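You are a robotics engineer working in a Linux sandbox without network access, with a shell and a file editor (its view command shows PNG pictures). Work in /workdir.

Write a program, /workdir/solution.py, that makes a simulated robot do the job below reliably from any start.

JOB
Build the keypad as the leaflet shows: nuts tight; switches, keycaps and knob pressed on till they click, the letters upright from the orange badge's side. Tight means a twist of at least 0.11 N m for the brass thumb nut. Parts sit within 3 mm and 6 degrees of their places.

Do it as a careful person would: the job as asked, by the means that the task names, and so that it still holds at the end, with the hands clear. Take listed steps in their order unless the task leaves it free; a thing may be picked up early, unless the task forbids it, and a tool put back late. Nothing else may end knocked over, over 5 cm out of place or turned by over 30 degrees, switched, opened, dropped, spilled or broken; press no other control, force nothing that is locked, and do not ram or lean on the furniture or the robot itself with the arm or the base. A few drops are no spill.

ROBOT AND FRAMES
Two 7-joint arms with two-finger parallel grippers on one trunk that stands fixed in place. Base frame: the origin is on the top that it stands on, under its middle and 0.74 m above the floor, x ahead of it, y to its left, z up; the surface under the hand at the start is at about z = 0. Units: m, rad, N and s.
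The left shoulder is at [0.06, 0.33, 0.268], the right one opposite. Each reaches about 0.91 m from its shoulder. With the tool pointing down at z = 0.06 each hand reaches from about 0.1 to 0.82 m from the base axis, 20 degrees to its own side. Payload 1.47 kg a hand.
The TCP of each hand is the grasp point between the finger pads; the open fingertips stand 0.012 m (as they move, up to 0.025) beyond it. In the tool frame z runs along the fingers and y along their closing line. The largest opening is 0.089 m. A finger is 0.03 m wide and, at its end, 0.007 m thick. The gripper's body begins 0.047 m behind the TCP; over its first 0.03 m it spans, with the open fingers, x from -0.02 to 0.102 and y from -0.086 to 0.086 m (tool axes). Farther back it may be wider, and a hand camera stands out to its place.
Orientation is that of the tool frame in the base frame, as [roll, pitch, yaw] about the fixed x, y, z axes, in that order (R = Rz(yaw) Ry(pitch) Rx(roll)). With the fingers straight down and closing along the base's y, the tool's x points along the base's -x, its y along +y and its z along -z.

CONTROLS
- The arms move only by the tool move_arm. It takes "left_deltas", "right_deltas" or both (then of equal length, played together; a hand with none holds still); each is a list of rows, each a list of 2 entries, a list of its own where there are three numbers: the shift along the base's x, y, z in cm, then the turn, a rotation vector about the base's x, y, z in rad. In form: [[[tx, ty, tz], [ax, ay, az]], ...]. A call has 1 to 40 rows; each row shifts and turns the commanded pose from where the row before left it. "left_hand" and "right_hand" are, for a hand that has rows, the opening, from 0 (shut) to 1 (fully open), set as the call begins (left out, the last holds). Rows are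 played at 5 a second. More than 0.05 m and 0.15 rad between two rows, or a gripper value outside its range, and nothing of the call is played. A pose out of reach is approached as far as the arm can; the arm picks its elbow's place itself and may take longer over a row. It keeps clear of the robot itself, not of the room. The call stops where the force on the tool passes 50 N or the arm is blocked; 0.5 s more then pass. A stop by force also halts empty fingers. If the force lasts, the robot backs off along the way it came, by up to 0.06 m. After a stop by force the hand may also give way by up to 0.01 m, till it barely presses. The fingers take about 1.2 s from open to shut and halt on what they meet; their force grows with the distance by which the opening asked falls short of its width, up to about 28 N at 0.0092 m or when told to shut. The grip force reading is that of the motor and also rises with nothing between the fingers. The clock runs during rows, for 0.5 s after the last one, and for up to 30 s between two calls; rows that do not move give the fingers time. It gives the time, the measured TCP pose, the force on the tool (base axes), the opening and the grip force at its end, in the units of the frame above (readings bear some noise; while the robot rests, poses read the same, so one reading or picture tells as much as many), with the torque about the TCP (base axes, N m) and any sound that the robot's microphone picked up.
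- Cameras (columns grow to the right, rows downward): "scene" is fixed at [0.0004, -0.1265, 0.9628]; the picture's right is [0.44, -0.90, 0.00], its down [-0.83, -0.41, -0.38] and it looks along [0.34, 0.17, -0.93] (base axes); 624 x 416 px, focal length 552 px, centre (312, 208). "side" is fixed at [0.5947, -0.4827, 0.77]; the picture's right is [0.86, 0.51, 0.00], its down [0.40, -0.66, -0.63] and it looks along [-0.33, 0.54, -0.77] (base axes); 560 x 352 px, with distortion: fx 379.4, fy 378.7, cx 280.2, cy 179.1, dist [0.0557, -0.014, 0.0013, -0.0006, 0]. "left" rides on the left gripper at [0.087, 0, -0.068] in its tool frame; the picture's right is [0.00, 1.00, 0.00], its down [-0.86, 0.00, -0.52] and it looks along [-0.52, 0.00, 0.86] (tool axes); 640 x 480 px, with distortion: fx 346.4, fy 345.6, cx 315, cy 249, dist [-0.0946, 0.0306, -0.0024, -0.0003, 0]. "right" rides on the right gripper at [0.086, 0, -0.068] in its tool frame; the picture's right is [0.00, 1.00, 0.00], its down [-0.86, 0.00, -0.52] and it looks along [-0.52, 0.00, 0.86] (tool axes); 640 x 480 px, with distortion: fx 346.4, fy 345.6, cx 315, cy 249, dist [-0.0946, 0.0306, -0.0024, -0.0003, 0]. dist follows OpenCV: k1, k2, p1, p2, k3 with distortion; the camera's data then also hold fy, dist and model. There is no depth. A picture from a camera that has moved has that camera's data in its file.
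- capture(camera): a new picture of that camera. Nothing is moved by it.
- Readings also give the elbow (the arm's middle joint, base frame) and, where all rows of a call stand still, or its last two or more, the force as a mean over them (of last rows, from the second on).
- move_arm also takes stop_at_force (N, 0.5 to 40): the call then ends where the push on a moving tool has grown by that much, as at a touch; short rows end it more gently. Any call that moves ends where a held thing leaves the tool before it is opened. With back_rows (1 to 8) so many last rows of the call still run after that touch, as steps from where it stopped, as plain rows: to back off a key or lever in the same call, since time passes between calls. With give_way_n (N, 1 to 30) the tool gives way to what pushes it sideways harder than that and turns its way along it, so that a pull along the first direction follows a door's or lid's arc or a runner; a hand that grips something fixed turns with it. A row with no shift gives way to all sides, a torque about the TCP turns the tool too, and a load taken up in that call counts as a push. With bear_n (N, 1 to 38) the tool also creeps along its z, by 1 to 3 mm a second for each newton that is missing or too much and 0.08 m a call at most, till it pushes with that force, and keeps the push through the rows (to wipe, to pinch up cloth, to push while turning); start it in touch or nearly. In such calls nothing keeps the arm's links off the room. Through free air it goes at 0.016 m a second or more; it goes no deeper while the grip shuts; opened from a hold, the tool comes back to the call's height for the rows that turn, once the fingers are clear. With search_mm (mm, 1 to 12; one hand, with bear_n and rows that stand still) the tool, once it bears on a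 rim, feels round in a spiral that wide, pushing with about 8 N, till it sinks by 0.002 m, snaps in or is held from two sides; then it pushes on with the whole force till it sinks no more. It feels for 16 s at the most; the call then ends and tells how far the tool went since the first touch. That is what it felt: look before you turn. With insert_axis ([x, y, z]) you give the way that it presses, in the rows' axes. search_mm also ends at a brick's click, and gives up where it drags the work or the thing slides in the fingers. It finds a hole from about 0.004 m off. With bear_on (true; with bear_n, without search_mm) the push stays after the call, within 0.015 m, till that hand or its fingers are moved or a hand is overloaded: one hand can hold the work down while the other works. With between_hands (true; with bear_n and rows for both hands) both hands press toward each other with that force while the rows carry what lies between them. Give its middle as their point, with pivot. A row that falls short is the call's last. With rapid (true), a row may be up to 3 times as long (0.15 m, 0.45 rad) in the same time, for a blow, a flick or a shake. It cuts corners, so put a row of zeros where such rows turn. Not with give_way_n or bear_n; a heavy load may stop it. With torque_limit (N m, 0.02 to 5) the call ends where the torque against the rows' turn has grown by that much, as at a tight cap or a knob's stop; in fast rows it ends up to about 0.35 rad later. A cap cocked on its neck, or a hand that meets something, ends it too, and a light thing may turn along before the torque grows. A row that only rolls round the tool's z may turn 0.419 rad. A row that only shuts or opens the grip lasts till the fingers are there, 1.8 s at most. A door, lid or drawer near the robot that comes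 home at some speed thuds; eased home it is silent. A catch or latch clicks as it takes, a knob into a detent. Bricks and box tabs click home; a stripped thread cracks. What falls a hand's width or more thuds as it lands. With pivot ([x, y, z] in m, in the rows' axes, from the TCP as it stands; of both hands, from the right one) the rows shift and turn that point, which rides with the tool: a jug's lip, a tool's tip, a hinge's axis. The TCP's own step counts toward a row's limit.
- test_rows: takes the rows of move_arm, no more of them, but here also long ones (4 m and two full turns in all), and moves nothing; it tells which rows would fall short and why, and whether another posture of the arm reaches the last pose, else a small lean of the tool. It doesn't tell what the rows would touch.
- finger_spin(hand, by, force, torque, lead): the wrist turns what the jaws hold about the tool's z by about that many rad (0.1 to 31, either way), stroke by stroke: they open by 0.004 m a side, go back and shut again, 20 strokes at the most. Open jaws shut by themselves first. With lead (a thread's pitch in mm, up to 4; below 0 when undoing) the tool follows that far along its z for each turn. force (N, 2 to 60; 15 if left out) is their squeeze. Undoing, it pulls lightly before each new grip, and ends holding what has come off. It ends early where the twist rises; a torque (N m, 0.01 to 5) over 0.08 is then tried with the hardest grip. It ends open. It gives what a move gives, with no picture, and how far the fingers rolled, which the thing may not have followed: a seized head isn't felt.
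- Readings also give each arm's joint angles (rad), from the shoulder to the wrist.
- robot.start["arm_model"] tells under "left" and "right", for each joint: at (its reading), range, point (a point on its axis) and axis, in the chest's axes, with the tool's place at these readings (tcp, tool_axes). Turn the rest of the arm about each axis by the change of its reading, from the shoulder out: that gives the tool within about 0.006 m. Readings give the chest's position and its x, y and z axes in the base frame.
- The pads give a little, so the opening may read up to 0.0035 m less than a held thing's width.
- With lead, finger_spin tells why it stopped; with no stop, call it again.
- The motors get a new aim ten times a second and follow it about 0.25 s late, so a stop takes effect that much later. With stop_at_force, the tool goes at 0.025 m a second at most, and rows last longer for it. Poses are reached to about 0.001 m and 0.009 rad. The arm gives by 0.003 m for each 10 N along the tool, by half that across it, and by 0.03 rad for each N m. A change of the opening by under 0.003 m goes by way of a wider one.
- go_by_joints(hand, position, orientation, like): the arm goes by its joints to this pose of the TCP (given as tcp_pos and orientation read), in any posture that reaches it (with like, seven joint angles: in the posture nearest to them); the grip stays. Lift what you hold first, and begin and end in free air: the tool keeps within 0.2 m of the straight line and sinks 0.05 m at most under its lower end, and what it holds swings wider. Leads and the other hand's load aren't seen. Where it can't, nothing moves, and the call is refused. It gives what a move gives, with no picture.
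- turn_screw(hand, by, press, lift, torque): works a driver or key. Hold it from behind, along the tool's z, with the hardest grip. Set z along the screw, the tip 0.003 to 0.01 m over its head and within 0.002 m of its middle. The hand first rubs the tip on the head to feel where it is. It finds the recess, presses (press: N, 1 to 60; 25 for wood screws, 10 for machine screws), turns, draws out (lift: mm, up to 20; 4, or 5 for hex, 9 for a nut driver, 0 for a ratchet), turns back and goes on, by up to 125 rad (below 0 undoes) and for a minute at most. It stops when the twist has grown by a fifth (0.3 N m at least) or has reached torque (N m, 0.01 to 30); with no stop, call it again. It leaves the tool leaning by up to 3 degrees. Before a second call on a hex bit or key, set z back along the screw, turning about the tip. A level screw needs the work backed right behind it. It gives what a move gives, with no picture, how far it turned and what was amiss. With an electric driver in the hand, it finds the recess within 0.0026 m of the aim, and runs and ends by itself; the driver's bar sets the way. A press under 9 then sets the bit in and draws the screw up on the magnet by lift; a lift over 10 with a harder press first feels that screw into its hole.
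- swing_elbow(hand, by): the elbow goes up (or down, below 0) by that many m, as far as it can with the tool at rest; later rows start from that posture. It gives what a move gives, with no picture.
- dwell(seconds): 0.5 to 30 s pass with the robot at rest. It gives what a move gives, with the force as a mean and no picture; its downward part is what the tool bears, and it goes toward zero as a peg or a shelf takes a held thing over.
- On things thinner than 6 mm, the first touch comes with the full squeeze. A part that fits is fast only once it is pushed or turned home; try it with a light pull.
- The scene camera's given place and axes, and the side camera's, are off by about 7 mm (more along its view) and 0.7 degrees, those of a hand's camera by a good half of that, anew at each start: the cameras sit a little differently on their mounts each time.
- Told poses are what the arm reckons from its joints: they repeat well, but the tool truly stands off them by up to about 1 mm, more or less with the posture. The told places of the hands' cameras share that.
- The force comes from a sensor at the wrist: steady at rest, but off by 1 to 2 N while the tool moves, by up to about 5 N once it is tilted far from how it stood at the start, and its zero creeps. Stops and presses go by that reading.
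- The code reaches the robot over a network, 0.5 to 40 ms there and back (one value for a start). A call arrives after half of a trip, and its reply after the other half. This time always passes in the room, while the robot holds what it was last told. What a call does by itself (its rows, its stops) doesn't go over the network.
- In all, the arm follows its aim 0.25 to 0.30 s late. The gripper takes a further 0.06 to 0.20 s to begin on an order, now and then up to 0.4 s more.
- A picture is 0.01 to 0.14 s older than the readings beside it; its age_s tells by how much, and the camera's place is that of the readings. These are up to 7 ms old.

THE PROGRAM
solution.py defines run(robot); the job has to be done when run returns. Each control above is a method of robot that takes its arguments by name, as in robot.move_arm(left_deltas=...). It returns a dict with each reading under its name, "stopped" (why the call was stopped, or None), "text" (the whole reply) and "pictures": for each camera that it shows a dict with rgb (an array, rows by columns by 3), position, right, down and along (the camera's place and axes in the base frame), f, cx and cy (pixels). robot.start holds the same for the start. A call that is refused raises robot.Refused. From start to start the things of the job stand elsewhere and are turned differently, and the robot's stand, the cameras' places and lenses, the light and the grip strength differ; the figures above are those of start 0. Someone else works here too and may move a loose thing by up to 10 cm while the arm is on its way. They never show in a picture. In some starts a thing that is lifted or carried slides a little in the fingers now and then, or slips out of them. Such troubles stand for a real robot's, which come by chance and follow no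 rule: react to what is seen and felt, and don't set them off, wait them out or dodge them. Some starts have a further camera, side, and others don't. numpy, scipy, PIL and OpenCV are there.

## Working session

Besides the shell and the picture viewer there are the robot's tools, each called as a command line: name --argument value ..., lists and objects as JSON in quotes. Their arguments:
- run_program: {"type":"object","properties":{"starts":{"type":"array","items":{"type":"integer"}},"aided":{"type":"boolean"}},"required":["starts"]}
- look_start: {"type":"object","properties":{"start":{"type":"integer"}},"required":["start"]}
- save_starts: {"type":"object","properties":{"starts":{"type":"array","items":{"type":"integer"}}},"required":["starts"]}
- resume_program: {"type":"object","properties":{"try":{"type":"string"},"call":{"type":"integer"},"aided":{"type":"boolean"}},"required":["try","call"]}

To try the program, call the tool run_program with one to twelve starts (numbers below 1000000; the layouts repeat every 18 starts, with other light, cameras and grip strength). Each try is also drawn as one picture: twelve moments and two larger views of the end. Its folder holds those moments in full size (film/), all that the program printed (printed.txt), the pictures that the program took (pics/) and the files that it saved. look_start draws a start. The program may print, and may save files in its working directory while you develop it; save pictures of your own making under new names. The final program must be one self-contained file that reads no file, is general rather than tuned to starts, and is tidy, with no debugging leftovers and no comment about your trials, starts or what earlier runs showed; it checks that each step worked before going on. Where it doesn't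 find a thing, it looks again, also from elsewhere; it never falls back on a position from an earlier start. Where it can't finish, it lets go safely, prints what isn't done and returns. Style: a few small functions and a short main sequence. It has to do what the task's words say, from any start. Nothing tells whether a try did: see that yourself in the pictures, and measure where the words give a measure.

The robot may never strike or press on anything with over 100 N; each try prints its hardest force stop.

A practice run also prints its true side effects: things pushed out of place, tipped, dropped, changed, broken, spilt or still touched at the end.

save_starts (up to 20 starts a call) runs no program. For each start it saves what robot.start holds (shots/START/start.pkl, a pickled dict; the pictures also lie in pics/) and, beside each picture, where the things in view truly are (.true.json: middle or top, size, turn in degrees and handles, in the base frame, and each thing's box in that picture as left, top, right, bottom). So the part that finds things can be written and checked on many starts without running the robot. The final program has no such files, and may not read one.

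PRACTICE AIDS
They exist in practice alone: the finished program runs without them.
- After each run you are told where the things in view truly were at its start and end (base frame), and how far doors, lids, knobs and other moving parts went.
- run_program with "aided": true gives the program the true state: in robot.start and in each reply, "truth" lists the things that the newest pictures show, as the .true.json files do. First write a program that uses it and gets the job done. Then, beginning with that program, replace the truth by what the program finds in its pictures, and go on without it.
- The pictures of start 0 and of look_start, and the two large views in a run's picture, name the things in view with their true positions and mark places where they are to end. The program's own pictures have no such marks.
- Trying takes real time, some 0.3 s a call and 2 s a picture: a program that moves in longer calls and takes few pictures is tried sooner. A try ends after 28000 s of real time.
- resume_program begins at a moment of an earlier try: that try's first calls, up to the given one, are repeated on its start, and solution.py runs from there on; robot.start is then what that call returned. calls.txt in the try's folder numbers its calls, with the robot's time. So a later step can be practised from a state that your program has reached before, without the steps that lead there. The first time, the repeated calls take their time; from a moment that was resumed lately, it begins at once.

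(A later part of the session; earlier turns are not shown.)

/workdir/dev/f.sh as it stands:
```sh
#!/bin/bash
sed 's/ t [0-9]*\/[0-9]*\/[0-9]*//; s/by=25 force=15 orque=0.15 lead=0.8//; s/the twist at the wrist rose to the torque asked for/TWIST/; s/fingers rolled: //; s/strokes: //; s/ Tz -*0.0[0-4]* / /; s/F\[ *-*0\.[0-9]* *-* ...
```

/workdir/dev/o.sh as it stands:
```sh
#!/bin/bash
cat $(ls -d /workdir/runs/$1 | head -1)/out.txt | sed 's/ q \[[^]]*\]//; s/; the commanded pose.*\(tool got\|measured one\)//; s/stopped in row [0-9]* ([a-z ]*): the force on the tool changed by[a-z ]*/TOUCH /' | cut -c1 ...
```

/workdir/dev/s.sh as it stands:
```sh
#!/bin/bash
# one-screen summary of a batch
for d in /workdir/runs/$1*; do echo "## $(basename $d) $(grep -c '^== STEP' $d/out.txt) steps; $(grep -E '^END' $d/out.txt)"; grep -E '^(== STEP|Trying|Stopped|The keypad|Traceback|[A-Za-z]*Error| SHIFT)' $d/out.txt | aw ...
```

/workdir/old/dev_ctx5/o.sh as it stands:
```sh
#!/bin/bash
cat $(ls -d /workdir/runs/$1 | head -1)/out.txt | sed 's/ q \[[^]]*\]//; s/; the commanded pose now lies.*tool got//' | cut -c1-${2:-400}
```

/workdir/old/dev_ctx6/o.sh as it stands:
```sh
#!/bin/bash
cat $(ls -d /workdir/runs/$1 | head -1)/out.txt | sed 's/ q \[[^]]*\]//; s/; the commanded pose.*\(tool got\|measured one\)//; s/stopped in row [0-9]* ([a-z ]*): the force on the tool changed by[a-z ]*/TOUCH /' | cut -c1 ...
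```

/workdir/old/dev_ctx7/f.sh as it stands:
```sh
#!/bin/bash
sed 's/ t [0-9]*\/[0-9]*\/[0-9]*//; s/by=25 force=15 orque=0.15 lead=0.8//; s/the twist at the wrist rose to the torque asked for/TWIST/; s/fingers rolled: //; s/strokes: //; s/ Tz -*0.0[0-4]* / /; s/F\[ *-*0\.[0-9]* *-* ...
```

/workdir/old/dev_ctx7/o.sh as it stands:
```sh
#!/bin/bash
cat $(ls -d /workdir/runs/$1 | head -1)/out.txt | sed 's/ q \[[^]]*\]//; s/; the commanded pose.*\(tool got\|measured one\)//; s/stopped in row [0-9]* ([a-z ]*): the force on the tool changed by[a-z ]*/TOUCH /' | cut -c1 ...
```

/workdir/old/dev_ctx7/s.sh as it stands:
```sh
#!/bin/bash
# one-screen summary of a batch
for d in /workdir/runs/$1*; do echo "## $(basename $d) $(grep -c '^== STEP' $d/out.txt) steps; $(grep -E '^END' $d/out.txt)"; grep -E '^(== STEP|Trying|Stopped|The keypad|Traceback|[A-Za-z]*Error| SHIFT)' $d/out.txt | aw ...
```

run_program --starts '[76,81,84,85,86,87,88,89,77,73]' --aided true

```text
start 76: the program ran to its end; ended at 1204 s after 581 calls; force stops 0; side effects: none; picture: runs/028_start76/film.png
truly, at the start (base frame, m): keypad base middle [0.315, 0.0, 0.022], turned -90.0 degrees; foam strip middle [0.413, 0.07, 0.019], turned -90.0 degrees; keypad circuit board middle [0.413, -0.15, 0.027], turned -90.0 degrees; switch plate middle [0.335, 0.238, 0.02], turned 0.0 degrees; brass thumb nut middle [0.22, 0.297, 0.006], turned -108.0 degrees; brass thumb nut middle [0.127, -0.11, 0.006], turned 77.0 degrees; key switch middle [0.319, 0.191, 0.016], turned -125.0 degrees; key switch middle [0.184, -0.157, 0.008], turned -104.0 degrees; key switch middle [0.176, 0.126, 0.008], turned 19.0 degrees; key switch middle [0.129, -0.192, 0.008], turned 20.0 degrees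; key switch middle [0.148, -0.233, 0.008], turned -63.0 degrees; red keycap middle [0.26, -0.317, 0.006], turned 102.0 degrees; green keycap middle [0.13, -0.149, 0.006], turned -35.0 degrees; yellow keycap middle [0.278, -0.209, 0.014], turned 51.0 degrees; blue keycap middle [0.429, -0.334, 0.006], turned -99.0 degrees; white keycap middle [0.295, -0.254, 0.014], turned 165.0 degrees
truly, at the end (base frame, m): keypad base middle [0.317, 0.001, 0.022], turned -90.0 degrees; foam strip middle [0.317, 0.0, 0.021], turned -90.0 degrees; keypad circuit board middle [0.317, 0.0, 0.033], turned -90.0 degrees; switch plate middle [0.317, 0.0, 0.027], turned -90.0 degrees; brass thumb nut middle [0.324, 0.088, 0.035], turned -96.0 degrees; brass thumb nut middle [0.323, -0.086, 0.035], turned 87.0 degrees; key switch middle [0.317, 0.058, 0.033], turned -90.0 degrees; key switch middle [0.317, 0.016, 0.033], turned 0.0 degrees; key switch middle [0.317, 0.037, 0.033], turned 89.0 degrees; key switch middle [0.317, -0.005, 0.033], turned 90.0 degrees; key switch middle [0.316, -0.026, 0.033], turned 89.0 degrees; red keycap middle [0.317, 0.058, 0.043], turned -90.0 degrees; green keycap middle [0.317, 0.037, 0.043], turned -90.0 degrees; yellow keycap middle [0.317, 0.016, 0.043], turned -91.0 degrees; blue keycap middle [0.317, -0.005, 0.043], turned -91.0 degrees; white keycap middle [0.316, -0.026, 0.043], turned -91.0 degrees

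start 81: the program ran to its end; ended at 1147 s after 522 calls; force stops 0; side effects: none; picture: runs/028_start81/film.png
truly, at the start (base frame, m): keypad base middle [0.341, 0.135, 0.022], turned -97.0 degrees; foam strip middle [0.413, 0.12, 0.019], turned -90.0 degrees; keypad circuit board middle [0.413, -0.1, 0.027], turned -90.0 degrees; switch plate middle [0.335, 0.288, 0.02], turned 0.0 degrees; brass thumb nut middle [0.201, 0.094, 0.014], turned 172.0 degrees; brass thumb nut middle [0.234, -0.061, 0.014], turned -126.0 degrees; key switch middle [0.281, 0.355, 0.007], turned -36.0 degrees; key switch middle [0.278, 0.224, 0.016], turned -133.0 degrees; key switch middle [0.331, -0.205, 0.016], turned 107.0 degrees; key switch middle [0.088, 0.096, 0.008], turned 79.0 degrees; key switch middle [0.248, -0.186, 0.016], turned -88.0 degrees; red keycap middle [0.21, -0.104, 0.014], turned 54.0 degrees; green keycap middle [0.157, 0.245, 0.006], turned -11.0 degrees; yellow keycap middle [0.499, -0.217, 0.006], turned -80.0 degrees; blue keycap middle [0.346, -0.113, 0.014], turned 170.0 degrees; white keycap middle [0.312, -0.258, 0.006], turned 67.0 degrees
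truly, at the end (base frame, m): keypad base middle [0.342, 0.135, 0.022], turned -97.0 degrees; foam strip middle [0.341, 0.134, 0.021], turned -97.0 degrees; keypad circuit board middle [0.342, 0.134, 0.033], turned -97.0 degrees; switch plate middle [0.342, 0.134, 0.027], turned -97.0 degrees; brass thumb nut middle [0.36, 0.22, 0.035], turned 178.0 degrees; brass thumb nut middle [0.338, 0.047, 0.035], turned -23.0 degrees; key switch middle [0.347, 0.171, 0.033], turned 173.0 degrees; key switch middle [0.349, 0.192, 0.033], turned -6.0 degrees; key switch middle [0.339, 0.109, 0.033], turned 172.0 degrees; key switch middle [0.344, 0.15, 0.033], turned 83.0 degrees; key switch middle [0.341, 0.129, 0.033], turned -7.0 degrees; red keycap middle [0.349, 0.192, 0.043], turned -98.0 degrees; green keycap middle [0.347, 0.171, 0.043], turned -97.0 degrees; yellow keycap middle [0.344, 0.15, 0.043], turned -98.0 degrees; blue keycap middle [0.341, 0.129, 0.043], turned -97.0 degrees; white keycap middle [0.339, 0.109, 0.043], turned -98.0 degrees

start 84: the program ran to its end; ended at 847 s after 499 calls; force stops 0; side effects: none; picture: runs/028_start84/film.png
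truly, at the start (base frame, m): keypad base middle [0.265, 0.0, 0.022], turned -90.0 degrees; foam strip middle [0.363, 0.07, 0.019], turned -90.0 degrees; keypad circuit board middle [0.317, -0.299, 0.015], turned -166.0 degrees; switch plate middle [0.285, 0.238, 0.02], turned 0.0 degrees; brass thumb nut middle [0.072, 0.009, 0.006], turned 180.0 degrees; brass thumb nut middle [0.387, -0.083, 0.014], turned -103.0 degrees; key switch middle [0.113, -0.029, 0.008], turned 142.0 degrees; key switch middle [0.203, 0.011, 0.016], turned -61.0 degrees; key switch middle [0.099, 0.214, 0.008], turned 0.0 degrees; key switch middle [0.126, -0.162, 0.007], turned -81.0 degrees; key switch middle [0.311, -0.193, 0.016], turned 37.0 degrees; red keycap middle [0.212, -0.191, 0.014], turned -7.0 degrees; green keycap middle [0.118, 0.054, 0.006], turned -70.0 degrees; yellow keycap middle [0.292, -0.136, 0.014], turned 128.0 degrees; blue keycap middle [0.071, -0.257, 0.006], turned -113.0 degrees; white keycap middle [0.119, 0.102, 0.006], turned -98.0 degrees
truly, at the end (base frame, m): keypad base middle [0.265, 0.0, 0.022], turned -90.0 degrees; foam strip middle [0.265, 0.0, 0.021], turned -90.0 degrees; keypad circuit board middle [0.266, 0.001, 0.033], turned -90.0 degrees; switch plate middle [0.268, 0.004, 0.037], turned -88.0 degrees; brass thumb nut middle [0.072, 0.009, 0.006], turned 180.0 degrees; brass thumb nut middle [0.387, -0.083, 0.014], turned -103.0 degrees; key switch middle [0.113, -0.029, 0.008], turned 142.0 degrees; key switch middle [0.203, 0.011, 0.016], turned -61.0 degrees; key switch middle [0.099, 0.214, 0.008], turned 0.0 degrees; key switch middle [0.126, -0.162, 0.007], turned -81.0 degrees; key switch middle [0.311, -0.193, 0.016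], turned 37.0 degrees; red keycap middle [0.212, -0.191, 0.014], turned -7.0 degrees; green keycap middle [0.118, 0.054, 0.006], turned -70.0 degrees; yellow keycap middle [0.292, -0.136, 0.014], turned 128.0 degrees; blue keycap middle [0.071, -0.257, 0.006], turned -113.0 degrees; white keycap middle [0.119, 0.102, 0.006], turned -98.0 degrees

start 85: the program ran to its end; ended at 394 s after 153 calls; force stops 0; side effects: none; picture: runs/028_start85/film.png
truly, at the start (base frame, m): keypad base middle [0.143, 0.033, 0.014], turned -86.0 degrees; foam strip middle [0.413, 0.07, 0.019], turned -90.0 degrees; keypad circuit board middle [0.412, -0.267, 0.02], turned -89.0 degrees; switch plate middle [0.335, 0.238, 0.02], turned 0.0 degrees; brass thumb nut middle [0.293, 0.102, 0.014], turned -138.0 degrees; brass thumb nut middle [0.277, 0.334, 0.006], turned 134.0 degrees; key switch middle [0.222, -0.026, 0.016], turned -127.0 degrees; key switch middle [0.35, -0.117, 0.016], turned 129.0 degrees; key switch middle [0.224, 0.026, 0.016], turned -101.0 degrees; key switch middle [0.3, 0.191, 0.016], turned 17.0 degrees; key switch middle [0.138, -0.106, 0.008], turned 104.0 degrees; red keycap middle [0.363, 0.041, 0.014], turned 63.0 degrees; green keycap middle [0.363, 0.122, 0.014], turned 128.0 degrees; yellow keycap middle [0.483, -0.239, 0.006], turned 77.0 degrees; blue keycap middle [0.25, -0.309, 0.006], turned -28.0 degrees; white keycap middle [0.341, -0.046, 0.014], turned 75.0 degrees
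truly, at the end (base frame, m): keypad base middle [0.144, 0.035, 0.014], turned -87.0 degrees; foam strip middle [0.144, 0.036, 0.013], turned -87.0 degrees; keypad circuit board middle [0.144, 0.035, 0.025], turned -87.0 degrees; switch plate middle [0.144, 0.035, 0.019], turned -87.0 degrees; brass thumb nut middle [0.147, 0.123, 0.027], turned 170.0 degrees; brass thumb nut middle [0.277, 0.334, 0.006], turned 134.0 degrees; key switch middle [0.222, -0.026, 0.016], turned -127.0 degrees; key switch middle [0.35, -0.117, 0.016], turned 129.0 degrees; key switch middle [0.224, 0.026, 0.016], turned -101.0 degrees; key switch middle [0.3, 0.191, 0.016], turned 17.0 degrees; key switch middle [0.138, -0.106, 0.008], turned 104.0 degrees; red keycap middle [0.363, 0.041, 0.014], turned 63.0 degrees; green keycap middle [0.363, 0.122, 0.014], turned 128.0 degrees; yellow keycap middle [0.483, -0.239, 0.006], turned 77.0 degrees; blue keycap middle [0.25, -0.309, 0.006], turned -28.0 degrees; white keycap middle [0.341, -0.046, 0.014], turned 75.0 degrees

start 86: the program ran to its end; ended at 1165 s after 557 calls; force stops 0; side effects: none; picture: runs/028_start86/film.png
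truly, at the start (base frame, m): keypad base middle [0.265, -0.132, 0.022], turned -91.0 degrees; foam strip middle [0.363, 0.07, 0.019], turned -90.0 degrees; keypad circuit board middle [0.363, -0.15, 0.027], turned -90.0 degrees; switch plate middle [0.285, 0.238, 0.02], turned 0.0 degrees; brass thumb nut middle [0.162, 0.26, 0.014], turned 170.0 degrees; brass thumb nut middle [0.054, 0.172, 0.006], turned 11.0 degrees; key switch middle [0.213, -0.057, 0.016], turned -180.0 degrees; key switch middle [0.256, 0.151, 0.016], turned 100.0 degrees; key switch middle [0.111, -0.042, 0.008], turned -101.0 degrees; key switch middle [0.117, 0.012, 0.008], turned -60.0 degrees; key switch middle [0.173, 0.195, 0.016], turned 18.0 degrees; red keycap middle [0.107, -0.102, 0.006], turned 30.0 degrees; green keycap middle [0.303, 0.086, 0.014], turned -84.0 degrees; yellow keycap middle [0.439, -0.288, 0.006], turned -139.0 degrees; blue keycap middle [0.179, -0.215, 0.014], turned -114.0 degrees; white keycap middle [0.268, -0.327, 0.006], turned 36.0 degrees
truly, at the end (base frame, m): keypad base middle [0.264, -0.131, 0.022], turned -91.0 degrees; foam strip middle [0.264, -0.13, 0.021], turned -91.0 degrees; keypad circuit board middle [0.264, -0.13, 0.033], turned -91.0 degrees; switch plate middle [0.264, -0.13, 0.027], turned -91.0 degrees; brass thumb nut middle [0.27, -0.218, 0.035], turned 5.0 degrees; brass thumb nut middle [0.273, -0.044, 0.035], turned 29.0 degrees; key switch middle [0.265, -0.072, 0.033], turned -91.0 degrees; key switch middle [0.264, -0.135, 0.033], turned 89.0 degrees; key switch middle [0.265, -0.093, 0.033], turned 179.0 degrees; key switch middle [0.264, -0.114, 0.033], turned -91.0 degrees; key switch middle [0.264, -0.156,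 0.033], turned 179.0 degrees; red keycap middle [0.265, -0.072, 0.043], turned -91.0 degrees; green keycap middle [0.265, -0.093, 0.043], turned -91.0 degrees; yellow keycap middle [0.264, -0.114, 0.043], turned -91.0 degrees; blue keycap middle [0.264, -0.135, 0.043], turned -91.0 degrees; white keycap middle [0.264, -0.156, 0.043], turned -91.0 degrees

start 87: the program ran to its end; ended at 1175 s after 563 calls; force stops 0; side effects: none; picture: runs/028_start87/film.png
truly, at the start (base frame, m): keypad base middle [0.315, 0.0, 0.022], turned -90.0 degrees; foam strip middle [0.413, 0.07, 0.019], turned -90.0 degrees; keypad circuit board middle [0.333, -0.19, 0.023], turned -1.0 degrees; switch plate middle [0.335, 0.238, 0.02], turned 0.0 degrees; brass thumb nut middle [0.157, -0.143, 0.006], turned 116.0 degrees; brass thumb nut middle [0.109, 0.154, 0.006], turned 111.0 degrees; key switch middle [0.366, -0.084, 0.016], turned 135.0 degrees; key switch middle [0.248, -0.128, 0.016], turned 49.0 degrees; key switch middle [0.284, -0.124, 0.016], turned -157.0 degrees; key switch middle [0.438, -0.051, 0.016], turned 59.0 degrees; key switch middle [0.393, -0.257, 0.016], turned 21.0 degrees; red keycap middle [0.124, 0.063, 0.006], turned -40.0 degrees; green keycap middle [0.194, 0.079, 0.012], turned -149.0 degrees; yellow keycap middle [0.242, 0.029, 0.014], turned -54.0 degrees; blue keycap middle [0.186, -0.083, 0.006], turned 168.0 degrees; white keycap middle [0.321, -0.285, 0.012], turned -34.0 degrees
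truly, at the end (base frame, m): keypad base middle [0.315, -0.001, 0.022], turned -90.0 degrees; foam strip middle [0.315, -0.001, 0.021], turned -90.0 degrees; keypad circuit board middle [0.315, -0.001, 0.033], turned -90.0 degrees; switch plate middle [0.315, -0.001, 0.027], turned -90.0 degrees; brass thumb nut middle [0.322, -0.088, 0.035], turned 120.0 degrees; brass thumb nut middle [0.322, 0.086, 0.035], turned -11.0 degrees; key switch middle [0.314, 0.057, 0.033], turned -179.0 degrees; key switch middle [0.315, -0.006, 0.033], turned -179.0 degrees; key switch middle [0.314, 0.015, 0.033], turned 180.0 degrees; key switch middle [0.314, 0.036, 0.033], turned 180.0 degrees; key switch middle [0.315, -0.027, 0.033], turned -90.0 degrees; red keycap middle [0.314, 0.057, 0.043], turned -90.0 degrees; green keycap middle [0.314, 0.036, 0.043], turned -90.0 degrees; yellow keycap middle [0.314, 0.015, 0.043], turned -90.0 degrees; blue keycap middle [0.315, -0.006, 0.043], turned -90.0 degrees; white keycap middle [0.315, -0.027, 0.043], turned -90.0 degrees

start 88: the program ran to its end; ended at 1169 s after 545 calls; force stops 0; side effects: none; picture: runs/028_start88/film.png
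truly, at the start (base frame, m): keypad base middle [0.315, -0.05, 0.022], turned -90.0 degrees; foam strip middle [0.413, 0.02, 0.019], turned -90.0 degrees; keypad circuit board middle [0.413, -0.2, 0.027], turned -90.0 degrees; switch plate middle [0.335, 0.188, 0.02], turned 0.0 degrees; brass thumb nut middle [0.115, -0.012, 0.006], turned 108.0 degrees; brass thumb nut middle [0.22, 0.283, 0.006], turned -96.0 degrees; key switch middle [0.258, -0.009, 0.016], turned 19.0 degrees; key switch middle [0.122, -0.155, 0.008], turned -94.0 degrees; key switch middle [0.352, -0.297, 0.016], turned 163.0 degrees; key switch middle [0.368, -0.043, 0.016], turned 30.0 degrees; key switch middle [0.178, -0.326, 0.007], turned -48.0 degrees; red keycap middle [0.14, -0.236, 0.006], turned 66.0 degrees; green keycap middle [0.201, -0.183, 0.014], turned -54.0 degrees; yellow keycap middle [0.431, -0.366, 0.006], turned 72.0 degrees; blue keycap middle [0.187, -0.085, 0.006], turned 44.0 degrees; white keycap middle [0.241, -0.224, 0.014], turned -141.0 degrees
truly, at the end (base frame, m): keypad base middle [0.316, -0.05, 0.022], turned -90.0 degrees; foam strip middle [0.316, -0.05, 0.021], turned -90.0 degrees; keypad circuit board middle [0.315, -0.05, 0.033], turned -90.0 degrees; switch plate middle [0.315, -0.05, 0.027], turned -90.0 degrees; brass thumb nut middle [0.323, 0.036, 0.035], turned 115.0 degrees; brass thumb nut middle [0.322, -0.138, 0.035], turned -48.0 degrees; key switch middle [0.316, 0.008, 0.033], turned 89.0 degrees; key switch middle [0.316, -0.034, 0.033], turned 90.0 degrees; key switch middle [0.315, -0.055, 0.033], turned 90.0 degrees; key switch middle [0.316, -0.013, 0.033], turned -91.0 degrees; key switch middle [0.315, -0.076, 0.033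], turned 89.0 degrees; red keycap middle [0.316, 0.008, 0.043], turned -90.0 degrees; green keycap middle [0.316, -0.013, 0.043], turned -90.0 degrees; yellow keycap middle [0.316, -0.034, 0.043], turned -90.0 degrees; blue keycap middle [0.315, -0.055, 0.043], turned -90.0 degrees; white keycap middle [0.315, -0.076, 0.043], turned -91.0 degrees

start 89: the program ran to its end; ended at 1131 s after 538 calls; force stops 0; side effects: none; picture: runs/028_start89/film.png
truly, at the start (base frame, m): keypad base middle [0.265, 0.0, 0.022], turned -90.0 degrees; foam strip middle [0.363, 0.07, 0.019], turned -90.0 degrees; keypad circuit board middle [0.344, -0.134, 0.026], turned -90.0 degrees; switch plate middle [0.285, 0.238, 0.02], turned 0.0 degrees; brass thumb nut middle [0.156, 0.357, 0.006], turned 138.0 degrees; brass thumb nut middle [0.122, -0.007, 0.006], turned 6.0 degrees; key switch middle [0.21, 0.157, 0.016], turned -94.0 degrees; key switch middle [0.212, -0.056, 0.016], turned -173.0 degrees; key switch middle [0.169, -0.26, 0.016], turned -18.0 degrees; key switch middle [0.102, -0.095, 0.008], turned 60.0 degrees; key switch middle [0.446, -0.236, 0.008], turned 67.0 degrees; red keycap middle [0.356, -0.356, 0.006], turned 57.0 degrees; green keycap middle [0.207, 0.042, 0.014], turned 49.0 degrees; yellow keycap middle [0.06, -0.117, 0.006], turned -41.0 degrees; blue keycap middle [0.144, 0.123, 0.012], turned -122.0 degrees; white keycap middle [0.391, -0.311, 0.006], turned -71.0 degrees
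truly, at the end (base frame, m): keypad base middle [0.265, 0.001, 0.022], turned -90.0 degrees; foam strip middle [0.265, 0.001, 0.021], turned -90.0 degrees; keypad circuit board middle [0.265, 0.001, 0.033], turned -90.0 degrees; switch plate middle [0.265, 0.0, 0.027], turned -90.0 degrees; brass thumb nut middle [0.272, -0.086, 0.035], turned 153.0 degrees; brass thumb nut middle [0.272, 0.088, 0.035], turned 40.0 degrees; key switch middle [0.265, 0.058, 0.033], turned -90.0 degrees; key switch middle [0.265, 0.037, 0.033], turned -91.0 degrees; key switch middle [0.265, -0.005, 0.033], turned -1.0 degrees; key switch middle [0.265, 0.016, 0.033], turned 89.0 degrees; key switch middle [0.265, -0.026, 0.033], turned 180.0 degrees; red keycap middle [0.265, 0.058, 0.043], turned -91.0 degrees; green keycap middle [0.265, 0.037, 0.043], turned -91.0 degrees; yellow keycap middle [0.265, 0.016, 0.043], turned -91.0 degrees; blue keycap middle [0.265, -0.005, 0.043], turned -90.0 degrees; white keycap middle [0.265, -0.026, 0.043], turned -90.0 degrees

start 77: the program ran to its end; ended at 603 s after 386 calls; force stops 0; side effects: none; picture: runs/028_start77/film.png
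truly, at the start (base frame, m): keypad base middle [0.1, -0.155, 0.018], turned 113.0 degrees; foam strip middle [0.363, -0.03, 0.019], turned -90.0 degrees; keypad circuit board middle [0.291, -0.338, 0.018], turned 3.0 degrees; switch plate middle [0.285, 0.138, 0.02], turned 0.0 degrees; brass thumb nut middle [0.088, -0.024, 0.006], turned 95.0 degrees; brass thumb nut middle [0.262, -0.015, 0.014], turned -74.0 degrees; key switch middle [0.142, 0.052, 0.012], turned 137.0 degrees; key switch middle [0.281, 0.19, 0.008], turned 69.0 degrees; key switch middle [0.302, -0.194, 0.016], turned -106.0 degrees; key switch middle [0.102, 0.058, 0.008], turned 39.0 degrees; key switch middle [0.266, -0.052, 0.016], turned -59.0 degrees; green keycap middle [0.243, -0.09, 0.014], turned 43.0 degrees; yellow keycap middle [0.282, -0.371, 0.014], turned -19.0 degrees; blue keycap middle [0.221, 0.001, 0.014], turned 159.0 degrees; white keycap middle [0.269, -0.141, 0.014], turned -149.0 degrees; volume knob middle [0.343, -0.158, 0.016], turned 67.0 degrees
truly, at the end (base frame, m): keypad base middle [0.43, 0.24, 0.014], turned 0.0 degrees; foam strip middle [0.363, -0.03, 0.019], turned -90.0 degrees; keypad circuit board middle [0.291, -0.338, 0.018], turned 3.0 degrees; switch plate middle [0.285, 0.138, 0.02], turned 0.0 degrees; brass thumb nut middle [0.088, -0.024, 0.006], turned 95.0 degrees; brass thumb nut middle [0.262, -0.015, 0.014], turned -74.0 degrees; key switch middle [0.142, 0.052, 0.012], turned 137.0 degrees; key switch middle [0.281, 0.19, 0.008], turned 69.0 degrees; key switch middle [0.302, -0.194, 0.016], turned -106.0 degrees; key switch middle [0.102, 0.058, 0.008], turned 39.0 degrees; key switch middle [0.266, -0.052, 0.016], turned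 -59.0 degrees; red keycap middle [0.149, -0.451, 0.006], turned 23.0 degrees; green keycap middle [0.243, -0.09, 0.014], turned 43.0 degrees; yellow keycap middle [0.282, -0.371, 0.014], turned -19.0 degrees; blue keycap middle [0.221, 0.001, 0.014], turned 159.0 degrees; white keycap middle [0.269, -0.141, 0.014], turned -149.0 degrees

start 73: the program ran to its end; ended at 1264 s after 578 calls; force stops 0; side effects: none; picture: runs/028_start73/film.png
truly, at the start (base frame, m): keypad base middle [0.271, -0.022, 0.022], turned -159.0 degrees; foam strip middle [0.413, 0.12, 0.019], turned -90.0 degrees; keypad circuit board middle [0.413, -0.1, 0.027], turned -90.0 degrees; switch plate middle [0.335, 0.288, 0.02], turned 0.0 degrees; brass thumb nut middle [0.147, 0.194, 0.006], turned 110.0 degrees; brass thumb nut middle [0.235, 0.215, 0.014], turned 73.0 degrees; key switch middle [0.18, 0.274, 0.007], turned 159.0 degrees; key switch middle [0.135, 0.081, 0.008], turned -162.0 degrees; key switch middle [0.151, 0.352, 0.008], turned 106.0 degrees; key switch middle [0.255, -0.3, 0.008], turned 19.0 degrees; key switch middle [0.324, -0.159, 0.016], turned 18.0 degrees; red keycap middle [0.193, -0.157, 0.011], turned 125.0 degrees; green keycap middle [0.259, 0.077, 0.014], turned -16.0 degrees; yellow keycap middle [0.132, -0.19, 0.006], turned -134.0 degrees; blue keycap middle [0.256, -0.212, 0.014], turned -123.0 degrees; white keycap middle [0.294, -0.294, 0.006], turned 95.0 degrees
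truly, at the end (base frame, m): keypad base middle [0.33, 0.0, 0.022], turned -90.0 degrees; foam strip middle [0.331, 0.001, 0.021], turned -90.0 degrees; keypad circuit board middle [0.33, 0.001, 0.033], turned -90.0 degrees; switch plate middle [0.33, 0.001, 0.027], turned -90.0 degrees; brass thumb nut middle [0.337, -0.087, 0.035], turned 138.0 degrees; brass thumb nut middle [0.338, 0.087, 0.035], turned 76.0 degrees; key switch middle [0.33, 0.017, 0.033], turned 0.0 degrees; key switch middle [0.33, 0.059, 0.033], turned -91.0 degrees; key switch middle [0.33, -0.025, 0.033], turned 180.0 degrees; key switch middle [0.33, -0.004, 0.033], turned 179.0 degrees; key switch middle [0.33, 0.038, 0.033], turned 90.0 degrees; red keycap middle [0.33, 0.059, 0.043], turned -90.0 degrees; green keycap middle [0.33, 0.038, 0.043], turned -91.0 degrees; yellow keycap middle [0.33, 0.017, 0.043], turned -90.0 degrees; blue keycap middle [0.33, -0.004, 0.043], turned -91.0 degrees; white keycap middle [0.33, -0.025, 0.043], turned -91.0 degrees
```

```bash
cd /workdir; dev/s.sh 028 110 22
```

```text
## 028_start73 16 steps; END calls 578 t 2437 cpu 65 MB 233
foam: shift base|nut: shift nut|switch: shift switch|switch: the fingers met something on their way to the switch.|switch: shift switch|switch: the fingers met something on their way to the switch.|switch: shift switch|switch: the fingers met something on their way to the switch.|2x switch: shift switch|red: shift red|yellow: shift yellow|knob: The keypad is built.|
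## 028_start76 16 steps; END calls 581 t 2264 cpu 73 MB 237
circuit: the circuit has slipped in the fingers.|circuit: the circuit is not where it was seen.|circuit: the base no longer lies as it did.|plate: the plate has slipped out of the fingers.|nut: shift nut|2x switch: shift switch|knob: The keypad is built.|
## 028_start77 1 steps; END calls 386 t 904 cpu 43 MB 234
foam: shift base|2x foam: the left hand finds no room where it is needed.|3x foam: shift base|foam: the base has slipped out of the fingers.|15x foam: shift base|foam: Stopped: the foam could not be fitted. Not done: foam, circuit, plate, nut, nut, switch, switch, switch,|
## 028_start81 16 steps; END calls 522 t 2221 cpu 61 MB 236
nut: the nut is not where it was seen.|switch: shift switch|green: shift green|knob: shift knob|knob: The keypad is built.|
## 028_start84 3 steps; END calls 499 t 1324 cpu 164 MB 239
plate: the plate has slipped out of the fingers.|19x plate: the base is not where it was seen.|plate: Stopped: the plate could not be fitted. Not done: plate, nut, nut, switch, switch, switch, switch, swit|
## 028_start85 5 steps; END calls 153 t 768 cpu 48 MB 233
20x nut: the left arm finds no way to where it is needed.|nut: Stopped: the nut could not be fitted. Not done: nut, switch, switch, switch, switch, switch, red, green, |
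## 028_start86 16 steps; END calls 557 t 2109 cpu 54 MB 234
foam: the foam has slipped in the fingers.|2x nut: shift nut|2x switch: shift switch|blue: shift blue|knob: shift knob|knob: The keypad is built.|
## 028_start87 16 steps; END calls 563 t 2209 cpu 60 MB 234
switch: the part is stuck.|switch: shift switch|red: shift red|2x green: shift green|blue: shift blue|white: shift white|knob: shift knob|knob: The keypad is built.|
## 028_start88 16 steps; END calls 545 t 2247 cpu 54 MB 235
2x nut: shift nut|2x switch: shift switch|red: shift red|blue: shift blue|knob: shift knob|knob: The keypad is built.|
## 028_start89 16 steps; END calls 538 t 2111 cpu 56 MB 229
2x nut: shift nut|nut: the fingers met something on their way to the nut.|nut: shift nut|switch: shift switch|blue: shift blue|2x white: shift white|knob: The keypad is built.|
```

```bash
cd /workdir; dev/o.sh 028_start84 | dev/f.sh 190 | awk '/STEP plate/{p=1} p' | head -75
```

```text
== STEP plate call 84 t 191
 #85 go l [281.9 244.7 127. ] y-60 l-0 w 88.9 
 #87 go l [292.5 238.7 127.4] y-180 l-0 w 88.9 
 inspect plate pic 25 share 0.97 col 1.36 [285.3 238.2 16.6] yaw -0.2 tilt 0.1 ERR [ 0.3 0.2 -0.8] dy -0.2 tt 0
 #89 go l [285.1 237.8 89.8] y-180 l-0 w 88.9 
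 GRASP plate left hold [-0. -0. 23.5] w 42
 follow plate pic 26 share 0.96 moved [ 0.1 -0.3 0.4] [0. 0. 0.] ERR [ 0.3 -0. -0.5] dy -0.2 tt 0
 #91 mo l [285.2 238.2 60.7] y-180 l-0 _hand=0.551 w 48.6 
 #92 mo l [285.4 237.8 40.7] y-180 l-0 force=4 w 48.6 
 follow plate pic 27 share 0.93 moved [0.1 0.2 0.1] [-0. 0. 0.] ERR [ 0.4 0.1 -0.3] dy -0.1 tt 0
 #94 mo l [285.2 238. 40.7] y-180 l-0 _hand=0.337 w 42.2 
 #95 mo l [285.2 237.6 90.6] y-180 l-0 force=7 F[-0.1 -0.2 -1. ] w 42.2 
 #96 go l [265.6 0.1 98.8] y-270 l-0 w 30.0 stopped (left hand): the held thing left the tool; the commanded pose is no 
Trying again: the plate has slipped out of the fingers.
 #97 mo l [265.6 0.2 149.1] y-270 l-0 force=7 w 30.0 
 #98 mo l [265.5 0.2 148.9] y-270 l-0 _hand=1.0 w 88.9 
 #99 go l [292.7 87.5 270.5] y-0 l0 w 88.9 
 #101 go l [295.5 293.3 269.9] y20 l0 w 88.9 
 #103 go l [280.1 353.5 269.6] y-180 l0 w 88.9 
 #105 go l [234.8 101.2 269.7] y-180 l0 w 88.9 
 #107 go l [270.1 400. 460.1] y-90 l0 w 88.9 
 #108 go r [302. -88.8 270.1] y-0 l0 w 88.9 
 #110 go r [ 304.9 -293. 269.6] y-20 l0 w 88.9 
 #112 go r [ 274.2 -365.6 270.1] y-180 l0 w 88.9 
 #114 go r [227.3 -99.7 270.3] y-180 l0 w 88.9 
 SURVEY base(265,0) plate(268,4) yellow(292,-136) white(119,103) nut(387,-83) red(212,-189) green(119,54) knob(199,-99) switch(114,-28) switch(128,-162) switch(203,12) switch(311,-193) switc
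 #116 go r [271.7 4.2 131.5] y-150 l-0 w 88.9 
 #118 go r [265.1 -7. 131.7] y90 l0 w 88.9 
 inspect base pic 37 share 0.40 col 0.01 [264.1 -1.1 5.9] yaw -89.8 tilt 3.7 ERR [-0. -1. -2.9] dy 0.2 tt 0
Trying again: the base is not where it was seen.
 #120 go r [285.2 -92.7 269.9] y-0 l-0 w 88.9 
 #122 go r [ 300.3 -308.8 270.3] y-20 l-0 w 88.9 
 #124 go r [ 281.4 -369.3 269.5] y-180 l-0 w 88.9 
 #126 go r [232.2 -93.6 269.8] y-180 l0 w 88.9 
 #128 go r [ 270.3 -400.2 459.9] y90 l-0 w 88.9 
 #129 go l [307.1 87.2 269.8] y-15 l0 w 88.9 
 #131 go l [286.2 310.8 270. ] y20 l-0 w 88.9 
 #133 go l [266.5 352.5 270.1] y-180 l0 w 88.9 
 #135 go l [232.4 116.3 270. ] y-180 l0 w 88.9 
 SURVEY base(265,1) plate(268,4) yellow(292,-136) white(119,102) green(117,54) nut(386,-83) red(213,-190) knob(199,-99) switch(98,215) switch(127,-161) switch(203,12) switch(114,-28) nut(72,
 #137 go l [265.3 8.1 132. ] y-90 l-0 w 88.9 
 #139 go l [268.8 -5. 132.2] y-240 l0 w 88.9 
 inspect base pic 47 share 0.45 col 0.05 [264.6 -0.1 7.7] yaw -90.0 tilt 2.7 ERR [ 0.2 0. -1. ] dy 0.0 tt 0
Trying again: the base is not where it was seen.
 #141 go l [298.9 81.2 270.2] y15 l-0 w 88.9 
 #143 go l [280.2 321.5 269.5] y20 l-0 w 88.9 
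 #145 go l [264.9 357. 270.2] y-165 l0 w 88.9 
 #147 go l [218.3 115.7 269.7] y-180 l-0 w 88.9 
 #149 go l [269.8 400.2 460.5] y-90 l-0 w 88.9 
 #150 go r [ 300.2 -112.4 269.7] y-15 l0 w 88.9 
 #152 go r [ 289.7 -307.7 269.6] y-20 l0 w 88.9 
 #154 go r [ 294.7 -358.9 269.8] y-180 l-0 w 88.9 
 #156 go r [241.8 -87. 270.3] y-180 l0 w 88.9 
 SURVEY base(265,2) plate(268,4) yellow(292,-136) nut(387,-83) white(119,103) green(118,54) red(212,-190) knob(199,-100) switch(202,11) switch(98,215) switch(311,-192) switch(127,-164) switc
 #158 go r [276.9 8.8 144.8] y-150 l-0 w 88.9 
 #160 go r [258.9 5.1 131.6] y-30 l0 w 88.9 
 inspect base pic 57 share 0.41 col 0.07 [269.7 4. 7.9] yaw -89.2 tilt 17.3 ERR [ 0.8 3.4 -1.4] dy 0.8 tt 0
Trying again: the base is not where it was seen.
 #162 go r [ 271.5 -132.3 269.9] y0 l-0 w 88.9 
 #164 go r [ 281.8 -311. 269.7] y-20 l0 w 88.9 
 #166 go r [ 275.8 -355.5 269.3] y-180 l0 w 88.9 
 #168 go r [191.8 -97.6 269.9] y-180 l0 w 88.9 
 #170 go r [ 269.9 -400.4 459.7] y-270 l-0 w 88.9 
 #171 go l [303.2 76.9 269.6] y-0 l-0 w 88.9 
 #173 go l [284.4 277.3 270.1] y35 l0 w 88.9 
 #175 go l [261. 373.6 269.6] y-150 l-0 w 88.9 
 #177 go l [233.1 128.2 270.2] y-180 l-0 w 88.9 
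 SURVEY base(265,-0) plate(268,4) yellow(292,-136) nut(386,-83) white(119,102) red(212,-190) knob(199,-99) switch(125,-162) switch(203,12) switch(99,214) switch(310,-192) green(118,54) nut(7
 #179 go l [271. 3.4 131.4] y-150 l-0 w 88.9 
 #181 go l [261.6 -6.6 131.2] y60 l-0 w 88.9 
 inspect base pic 67 share 0.44 col 0.07 [264.6 -0.1 7.5] yaw -90.2 tilt 0.6 ERR [-0.3 -0. -1.2] dy -0.2 tt 0
Trying again: the base is not where it was seen.
 #183 go l [282.2 78.6 270.5] y-30 l0 w 88.9 
 #185 go l [291.7 317.6 269.5] y5 l0 w 88.9 
 #187 go l [295.7 314.1 269.9] y-180 l0 w 88.9 
```

```bash
cd /workdir; dev/o.sh 028_start76 | dev/f.sh 190 | awk '/STEP circuit/{p=1} /STEP nut/{p=0} p' | grep -v ' go ' | head -110
```

```text
== STEP circuit call 61 t 142
 inspect circuit pic 18 share 0.90 col 1.40 [ 413.4 -149.7 17.4] yaw -90.1 tilt 0.1 ERR [ 0.4 0.3 -0.1] dy -0.1 tt 0
 GRASP circuit right hold [-0. -0. 21.] w 42
 follow circuit pic 19 share 0.88 moved [ 0.1 -0. -0.2] [-0. -0. 0.] ERR [ 0.4 0.2 -0.3] dy -0.0 tt 0
 #69 mo r [ 413.3 -149.5 58. ] y90 l-0 _hand=0.551 w 48.7 
 #70 mo r [ 413.2 -149.6 38.2] y90 l-0 force=4 w 48.7 
 follow circuit pic 20 share 0.86 moved [-0.2 -0.3 -0.1] [ 0.1 0.1 -0. ] ERR [ 0.1 0.3 -0.5] dy -0.0 tt 0
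 #72 mo r [ 413.1 -149.6 38.2] y90 l-0 _hand=0.337 w 41.8 
 #73 mo r [ 412.9 -149.7 88.5] y90 l-0 force=7 w 41.8 
 #75 mo r [266. -0.1 97. ] y-270 l-0 w 41.8 
 bring circuit pic 21 share 0.79 moved [0. 0.1 0.2] [0.1 0. 0.1] ERR [ 0. -0.2 -0.5] dy 0.3 tt 1
 #77 mo r [366.4 -0.2 95.8] y-270 l0 w 41.8 
 bring circuit pic 22 share 0.78 moved [-0. 0. 0.2] [-0.3 0.1 0. ] ERR [ 0.4 -0.3 0.3] dy 0.3 tt 1
 #79 mo r [315.7 0.3 96.2] y-270 l0 w 41.8 
 #80 mo r [315.8 0.4 63.7] y-270 l0 w 41.8 
 #81 mo r [315.8 0.6 64.8] y90 l0 w 41.8 
 #82 mo r [315.5 0.1 64.9] y-270 l-0 w 41.8 
 #83 mo r [314.8 0.3 53.1] y-270 l-0 force=4 w 30.1 TOUCH 
 FASTEN lay_on gap 20.8 -> 9.0 False
 #84 mo r [315.2 -0.4 102.7] y-270 l-0 force=7 w 30.1 
 #86 mo r [265.9 0.1 98.2] y-270 l-0 w 30.1 
 bring circuit pic 23 share 0.08 moved [ 0. 0.4 -0.3] [ 0.1 -0.3 -0.5] ERR [-48.7 0. 53.4] dy -0.2 tt 0
 #88 mo r [365.7 -0.3 96.8] y-270 l-0 w 30.1 
 bring circuit pic 24 share 0.10 moved [-0. 0.1 1.1] [ 0.1 -0. -0.5] ERR [50.8 -0.4 53.4] dy -0.3 tt 0
Trying again: the circuit has slipped in the fingers.
 #91 mo r [250.2 -7.1 57.3] y90 l5 w 30.1 
 #92 mo r [250.5 -9.4 35.8] y90 l5 force=3 w 30.1 
 #93 mo r [249.6 -9.1 35.5] y90 l5 _hand=0.417 w 36.9 
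 #94 mo r [249.9 -7.2 85.6] y-270 l5 force=7 w 36.9 
 #95 mo r [249.9 -7.2 85.4] y-270 l5 _hand=1.0 w 88.7 
 inspect base pic 26 share 0.73 col -0.37 [316.3 0.2 10.6] yaw -89.5 tilt 1.4 ERR [-0. 0.2 1.9] dy 0.5 tt 0
 inspect circuit pic 28 share 0.02 col -1.30 [235.7 -42. -2.5] yaw 91.9 tilt 26.2 ERR [-83.3 -43. -26.9] dy -178.1 tt 0
Trying again: the circuit is not where it was seen.
 SURVEY base(315,-0) circuit(315,-0) plate(335,238) white(295,-252) yellow(278,-209) nut(220,298) blue(429,-335) red(260,-316) nut(128,-110) green(129,-149) switch(247,144) switch(185,-156) 
 inspect base pic 38 share 0.64 col 0.20 [315.8 -0.5 9.7] yaw -89.5 tilt 0.1 ERR [-0.1 -0.5 1. ] dy 0.5 tt 0
 inspect circuit pic 40 share 0.87 col 1.39 [315.5 -0.3 23.3] yaw -89.6 tilt 0.1 ERR [ 0.5 -0.3 -0.2] dy 0.4 tt 0
 GRASP circuit left hold [ 0. 0. 21.] w 42
 follow circuit pic 41 share 0.89 moved [-0.1 0. -0.1] [ 0. 0.1 -0. ] ERR [ 0.5 -0.2 -0.3] dy 0.4 tt 0
 #131 mo l [315.6 -0.7 64.1] y-90 l0 _hand=0.551 w 49.3 
 #132 mo l [315.8 -0.6 44. ] y-90 l0 force=4 w 49.3 
 follow circuit pic 42 share 0.87 moved [ 0. -0.4 0. ] [-0. -0. 0.2] ERR [ 0.1 -0.2 -0.3] dy 0.6 tt 0
 #134 mo l [315.8 -0.6 44.1] y-90 l0 _hand=0.337 w 41.8 
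 #135 mo l [315.6 -0. 94.9] y-90 l0 force=7 w 41.8 
 #137 mo l [265.9 -1.3 97.2] y-90 l0 w 41.8 
 bring circuit pic 43 share 0.93 moved [ 0.2 0. -0.4] [ 0.1 -0.2 -0.1] ERR [-0.1 -0.1 -0.5] dy 0.3 tt 0
 #139 mo l [366.5 -0.8 97.4] y-89 l-0 w 41.8 
 bring circuit pic 44 share 0.94 moved [ 0.2 0. -0.4] [ 0.1 -0.2 -0.1] ERR [ 0.5 0.4 -0.3] dy 0.4 tt 0
Trying again: the base no longer lies as it did.
 #142 mo l [249.8 -3.1 57.2] y-90 l5 w 41.8 
 #143 mo l [250.5 -1.9 40.1] y-90 l5 force=3 w 41.8 TOUCH 
 #144 mo l [250.5 -1.9 40. ] y-90 l5 _hand=0.549 w 49.3 
 #145 mo l [250.2 -3.6 90.6] y-90 l5 force=7 w 49.3 
 #146 mo l [250.2 -3.5 90.5] y-90 l5 _hand=1.0 w 88.7 
 inspect base pic 46 share 0.53 col -0.28 [315.3 0.4 6.4] yaw -89.7 tilt 2.2 ERR [-0.2 0.5 -2.4] dy 0.3 tt 0
 inspect circuit pic 48 share 0.80 col 1.49 [250.2 0.5 11.1] yaw -89.9 tilt 0.1 ERR [ 0.1 -0.6 -0.4] dy 0.1 tt 0
 GRASP circuit left hold [ 0. 0. 21.] w 42
 follow circuit pic 49 share 0.95 moved [-0.2 0.2 -0.1] [-0. -0.1 -0. ] ERR [ 0.4 -0.4 -0.5] dy 0.1 tt 0
 #157 mo l [250.6 0.3 52.4] y-90 l0 _hand=0.551 w 48.7 
 #158 mo l [250.3 0.2 32.2] y-90 l0 force=4 w 48.7 
 follow circuit pic 50 share 0.90 moved [ 0.1 -0.3 -0.1] [ 0. -0.1 -0. ] ERR [ 0.1 -0.5 -0.6] dy 0.1 tt 0
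 #160 mo l [250.3 0.3 32.5] y-90 l0 _hand=0.337 w 41.8 
 #161 mo l [250. -0.2 82.2] y-90 l0 force=7 w 41.8 
 #163 mo l [268. -0.2 96.8] y-90 l-0 w 41.8 
 bring circuit pic 51 share 0.90 moved [ 0. 0.1 -0.3] [-0.1 -0.5 0.1] ERR [ 0.6 0.1 -0.3] dy -0.5 tt 2
 #165 mo l [367.8 0.4 92.2] y-90 l-0 w 41.8 
 bring circuit pic 52 share 0.89 moved [ 0. 0. -0.3] [ 0.1 -0.5 0.1] ERR [ 0.3 -0.3 -0.9] dy -0.4 tt 2
 #167 mo l [317.8 -0.9 94.5] y-90 l1 w 41.8 
 #168 mo l [317.7 -1.2 62.5] y-90 l1 w 41.8 
 #169 mo l [317.9 -0.8 62.8] y-90 l0 w 41.8 
 #170 mo l [317.6 -0.7 62.3] y-90 l0 w 41.8 
 #171 mo l [316.6 -0.8 45.3] y-90 l0 force=4 w 41.8 TOUCH 
 FASTEN lay_on gap 19.6 -> 2.6 True
 #172 mo l [316.6 -0.8 45.3] y-90 l0 _hand=0.549 w 49.3 
 #173 mo l [316.7 -0.7 95.9] y-90 l0 force=7 w 49.3 
 #174 mo l [316.7 -0.7 95.8] y-90 l0 _hand=1.0 w 88.7 
 confirm circuit pic 53 share 0.92 moved [ 0.3 -0.2 1.5] [ 1.8 -0.1 -0.1] ERR [-0.2 -0.4 -0.9] dy 0.4 tt 0
== STEP plate call 175 t 455
 inspect plate pic 55 share 0.92 col 1.35 [335.3 238.1 16.9] yaw -0.1 tilt 0.1 ERR [ 0.3 0.1 -0.6] dy -0.1 tt 0
 inspect switch pic 55 share 0.92 col 0.62 [319.2 191. 8.8] yaw 54.6 tilt 0.0 ERR [ 0.2 -0. 0.7] dy -0.4 tt 0
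 GRASP plate left hold [-0. -0. 23.5] w 42
 follow plate pic 56 share 0.96 moved [-0.1 -0.1 0.2] [0. 0.1 0.1] ERR [ 0.3 0. -0.4] dy -0.0 tt 0
 #182 mo l [335.7 237.5 60.6] y-180 l-0 _hand=0.551 w 48.7 
 #183 mo l [335.4 237.6 40.3] y-180 l-0 force=4 w 48.7 
 follow plate pic 57 share 0.90 moved [ 0.1 0. -0.2] [0. 0. 0.] ERR [ 0.4 0. -0.6] dy 0.0 tt 0
 #185 mo l [335.3 237.7 40.3] y-180 l-0 _hand=0.337 w 41.8 
 #186 mo l [335.1 238. 80. ] y-180 l-0 force=7 w 30.1 stopped in row 5 (left hand): the held thing left the tool; the commanded p 
Trying again: the plate has slipped out of the fingers.
 #187 mo l [335.1 237.7 130.9] y-180 l0 force=7 w 30.1 
 #188 mo l [335.1 237.7 130.7] y-180 l-0 _hand=1.0 w 88.7 
 SURVEY base(315,-0) plate(335,238) white(296,-254) yellow(278,-209) blue(429,-335) red(260,-316) nut(221,298) green(130,-148) knob(246,144) nut(127,-109) switch(177,126) switch(185,-156) sw
 inspect base pic 67 share 0.74 col 1.10 [315.5 -0.1 7.9] yaw -89.6 tilt 0.0 ERR [-0.5 -0.2 -0.8] dy 0.4 tt 0
 inspect plate pic 69 share 0.96 col 1.35 [334.3 237.8 16.7] yaw -0.6 tilt 0.1 ERR [ 0.3 -0.2 -0.8] dy 0.4 tt 0
 inspect switch pic 69 share 0.89 col 0.60 [318.9 191.1 8.8] yaw 54.9 tilt 0.1 ERR [-0.1 0.1 0.7] dy -0.1 tt 0
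 GRASP plate left hold [ 0. 0. 23.5] w 42
 follow plate pic 70 share 0.97 moved [0.4 0. 0.1] [-0. -0.2 -0.1] ERR [ 0.6 -0.2 -0.7] dy 0.4 tt 0
 #217 mo l [334.6 237.5 59.9] y-1 l-0 _hand=0.551 w 48.7 
 #218 mo l [334.2 237.4 40.3] y-1 l-0 force=4 w 48.7 
 follow plate pic 71 share 0.92 moved [-0.4 -0.2 0.2] [-0. -0. 0.1] ERR [ 0.2 -0.4 -0.5] dy 0.4 tt 0
 #220 mo l [334.1 237.4 40.3] y-1 l-0 _hand=0.337 w 41.8 
 #221 mo l [334.6 237.2 90.2] y-1 l0 force=7 w 41.8 
 #223 mo l [265.2 -1. 97.4] y-89 l0 w 41.8 
 bring plate pic 72 share 0.90 moved [-0. 0. 0.] [ 0.1 -0.1 0.1] ERR [ 0.2 0.2 -0.4] dy -0.4 tt 0
 #225 mo l [366.2 0.7 96.9] y-89 l0 F[-0.5 0. -1.1] w 41.8 
 bring plate pic 73 share 0.93 moved [0. 0. 0.] [-0. -0.2 0.1] ERR [ 0.2 -0.1 0.1] dy -0.4 tt 0
 #227 mo l [315.4 -0.4 96.9] y-90 l0 w 41.8 
 #228 mo l [316.1 -0.5 65.4] y-90 l-0 w 41.8 
 #229 mo l [316. -0.5 65.6] y-90 l0 w 41.8 
 #230 mo l [315.8 -0.1 47.8] y-90 l0 force=4 w 41.8 
 FASTEN lay_on gap 18.1 -> 0.3 True
 #231 mo l [315.7 -0.1 47.9] y-90 l0 _hand=0.549 w 48.7 
```

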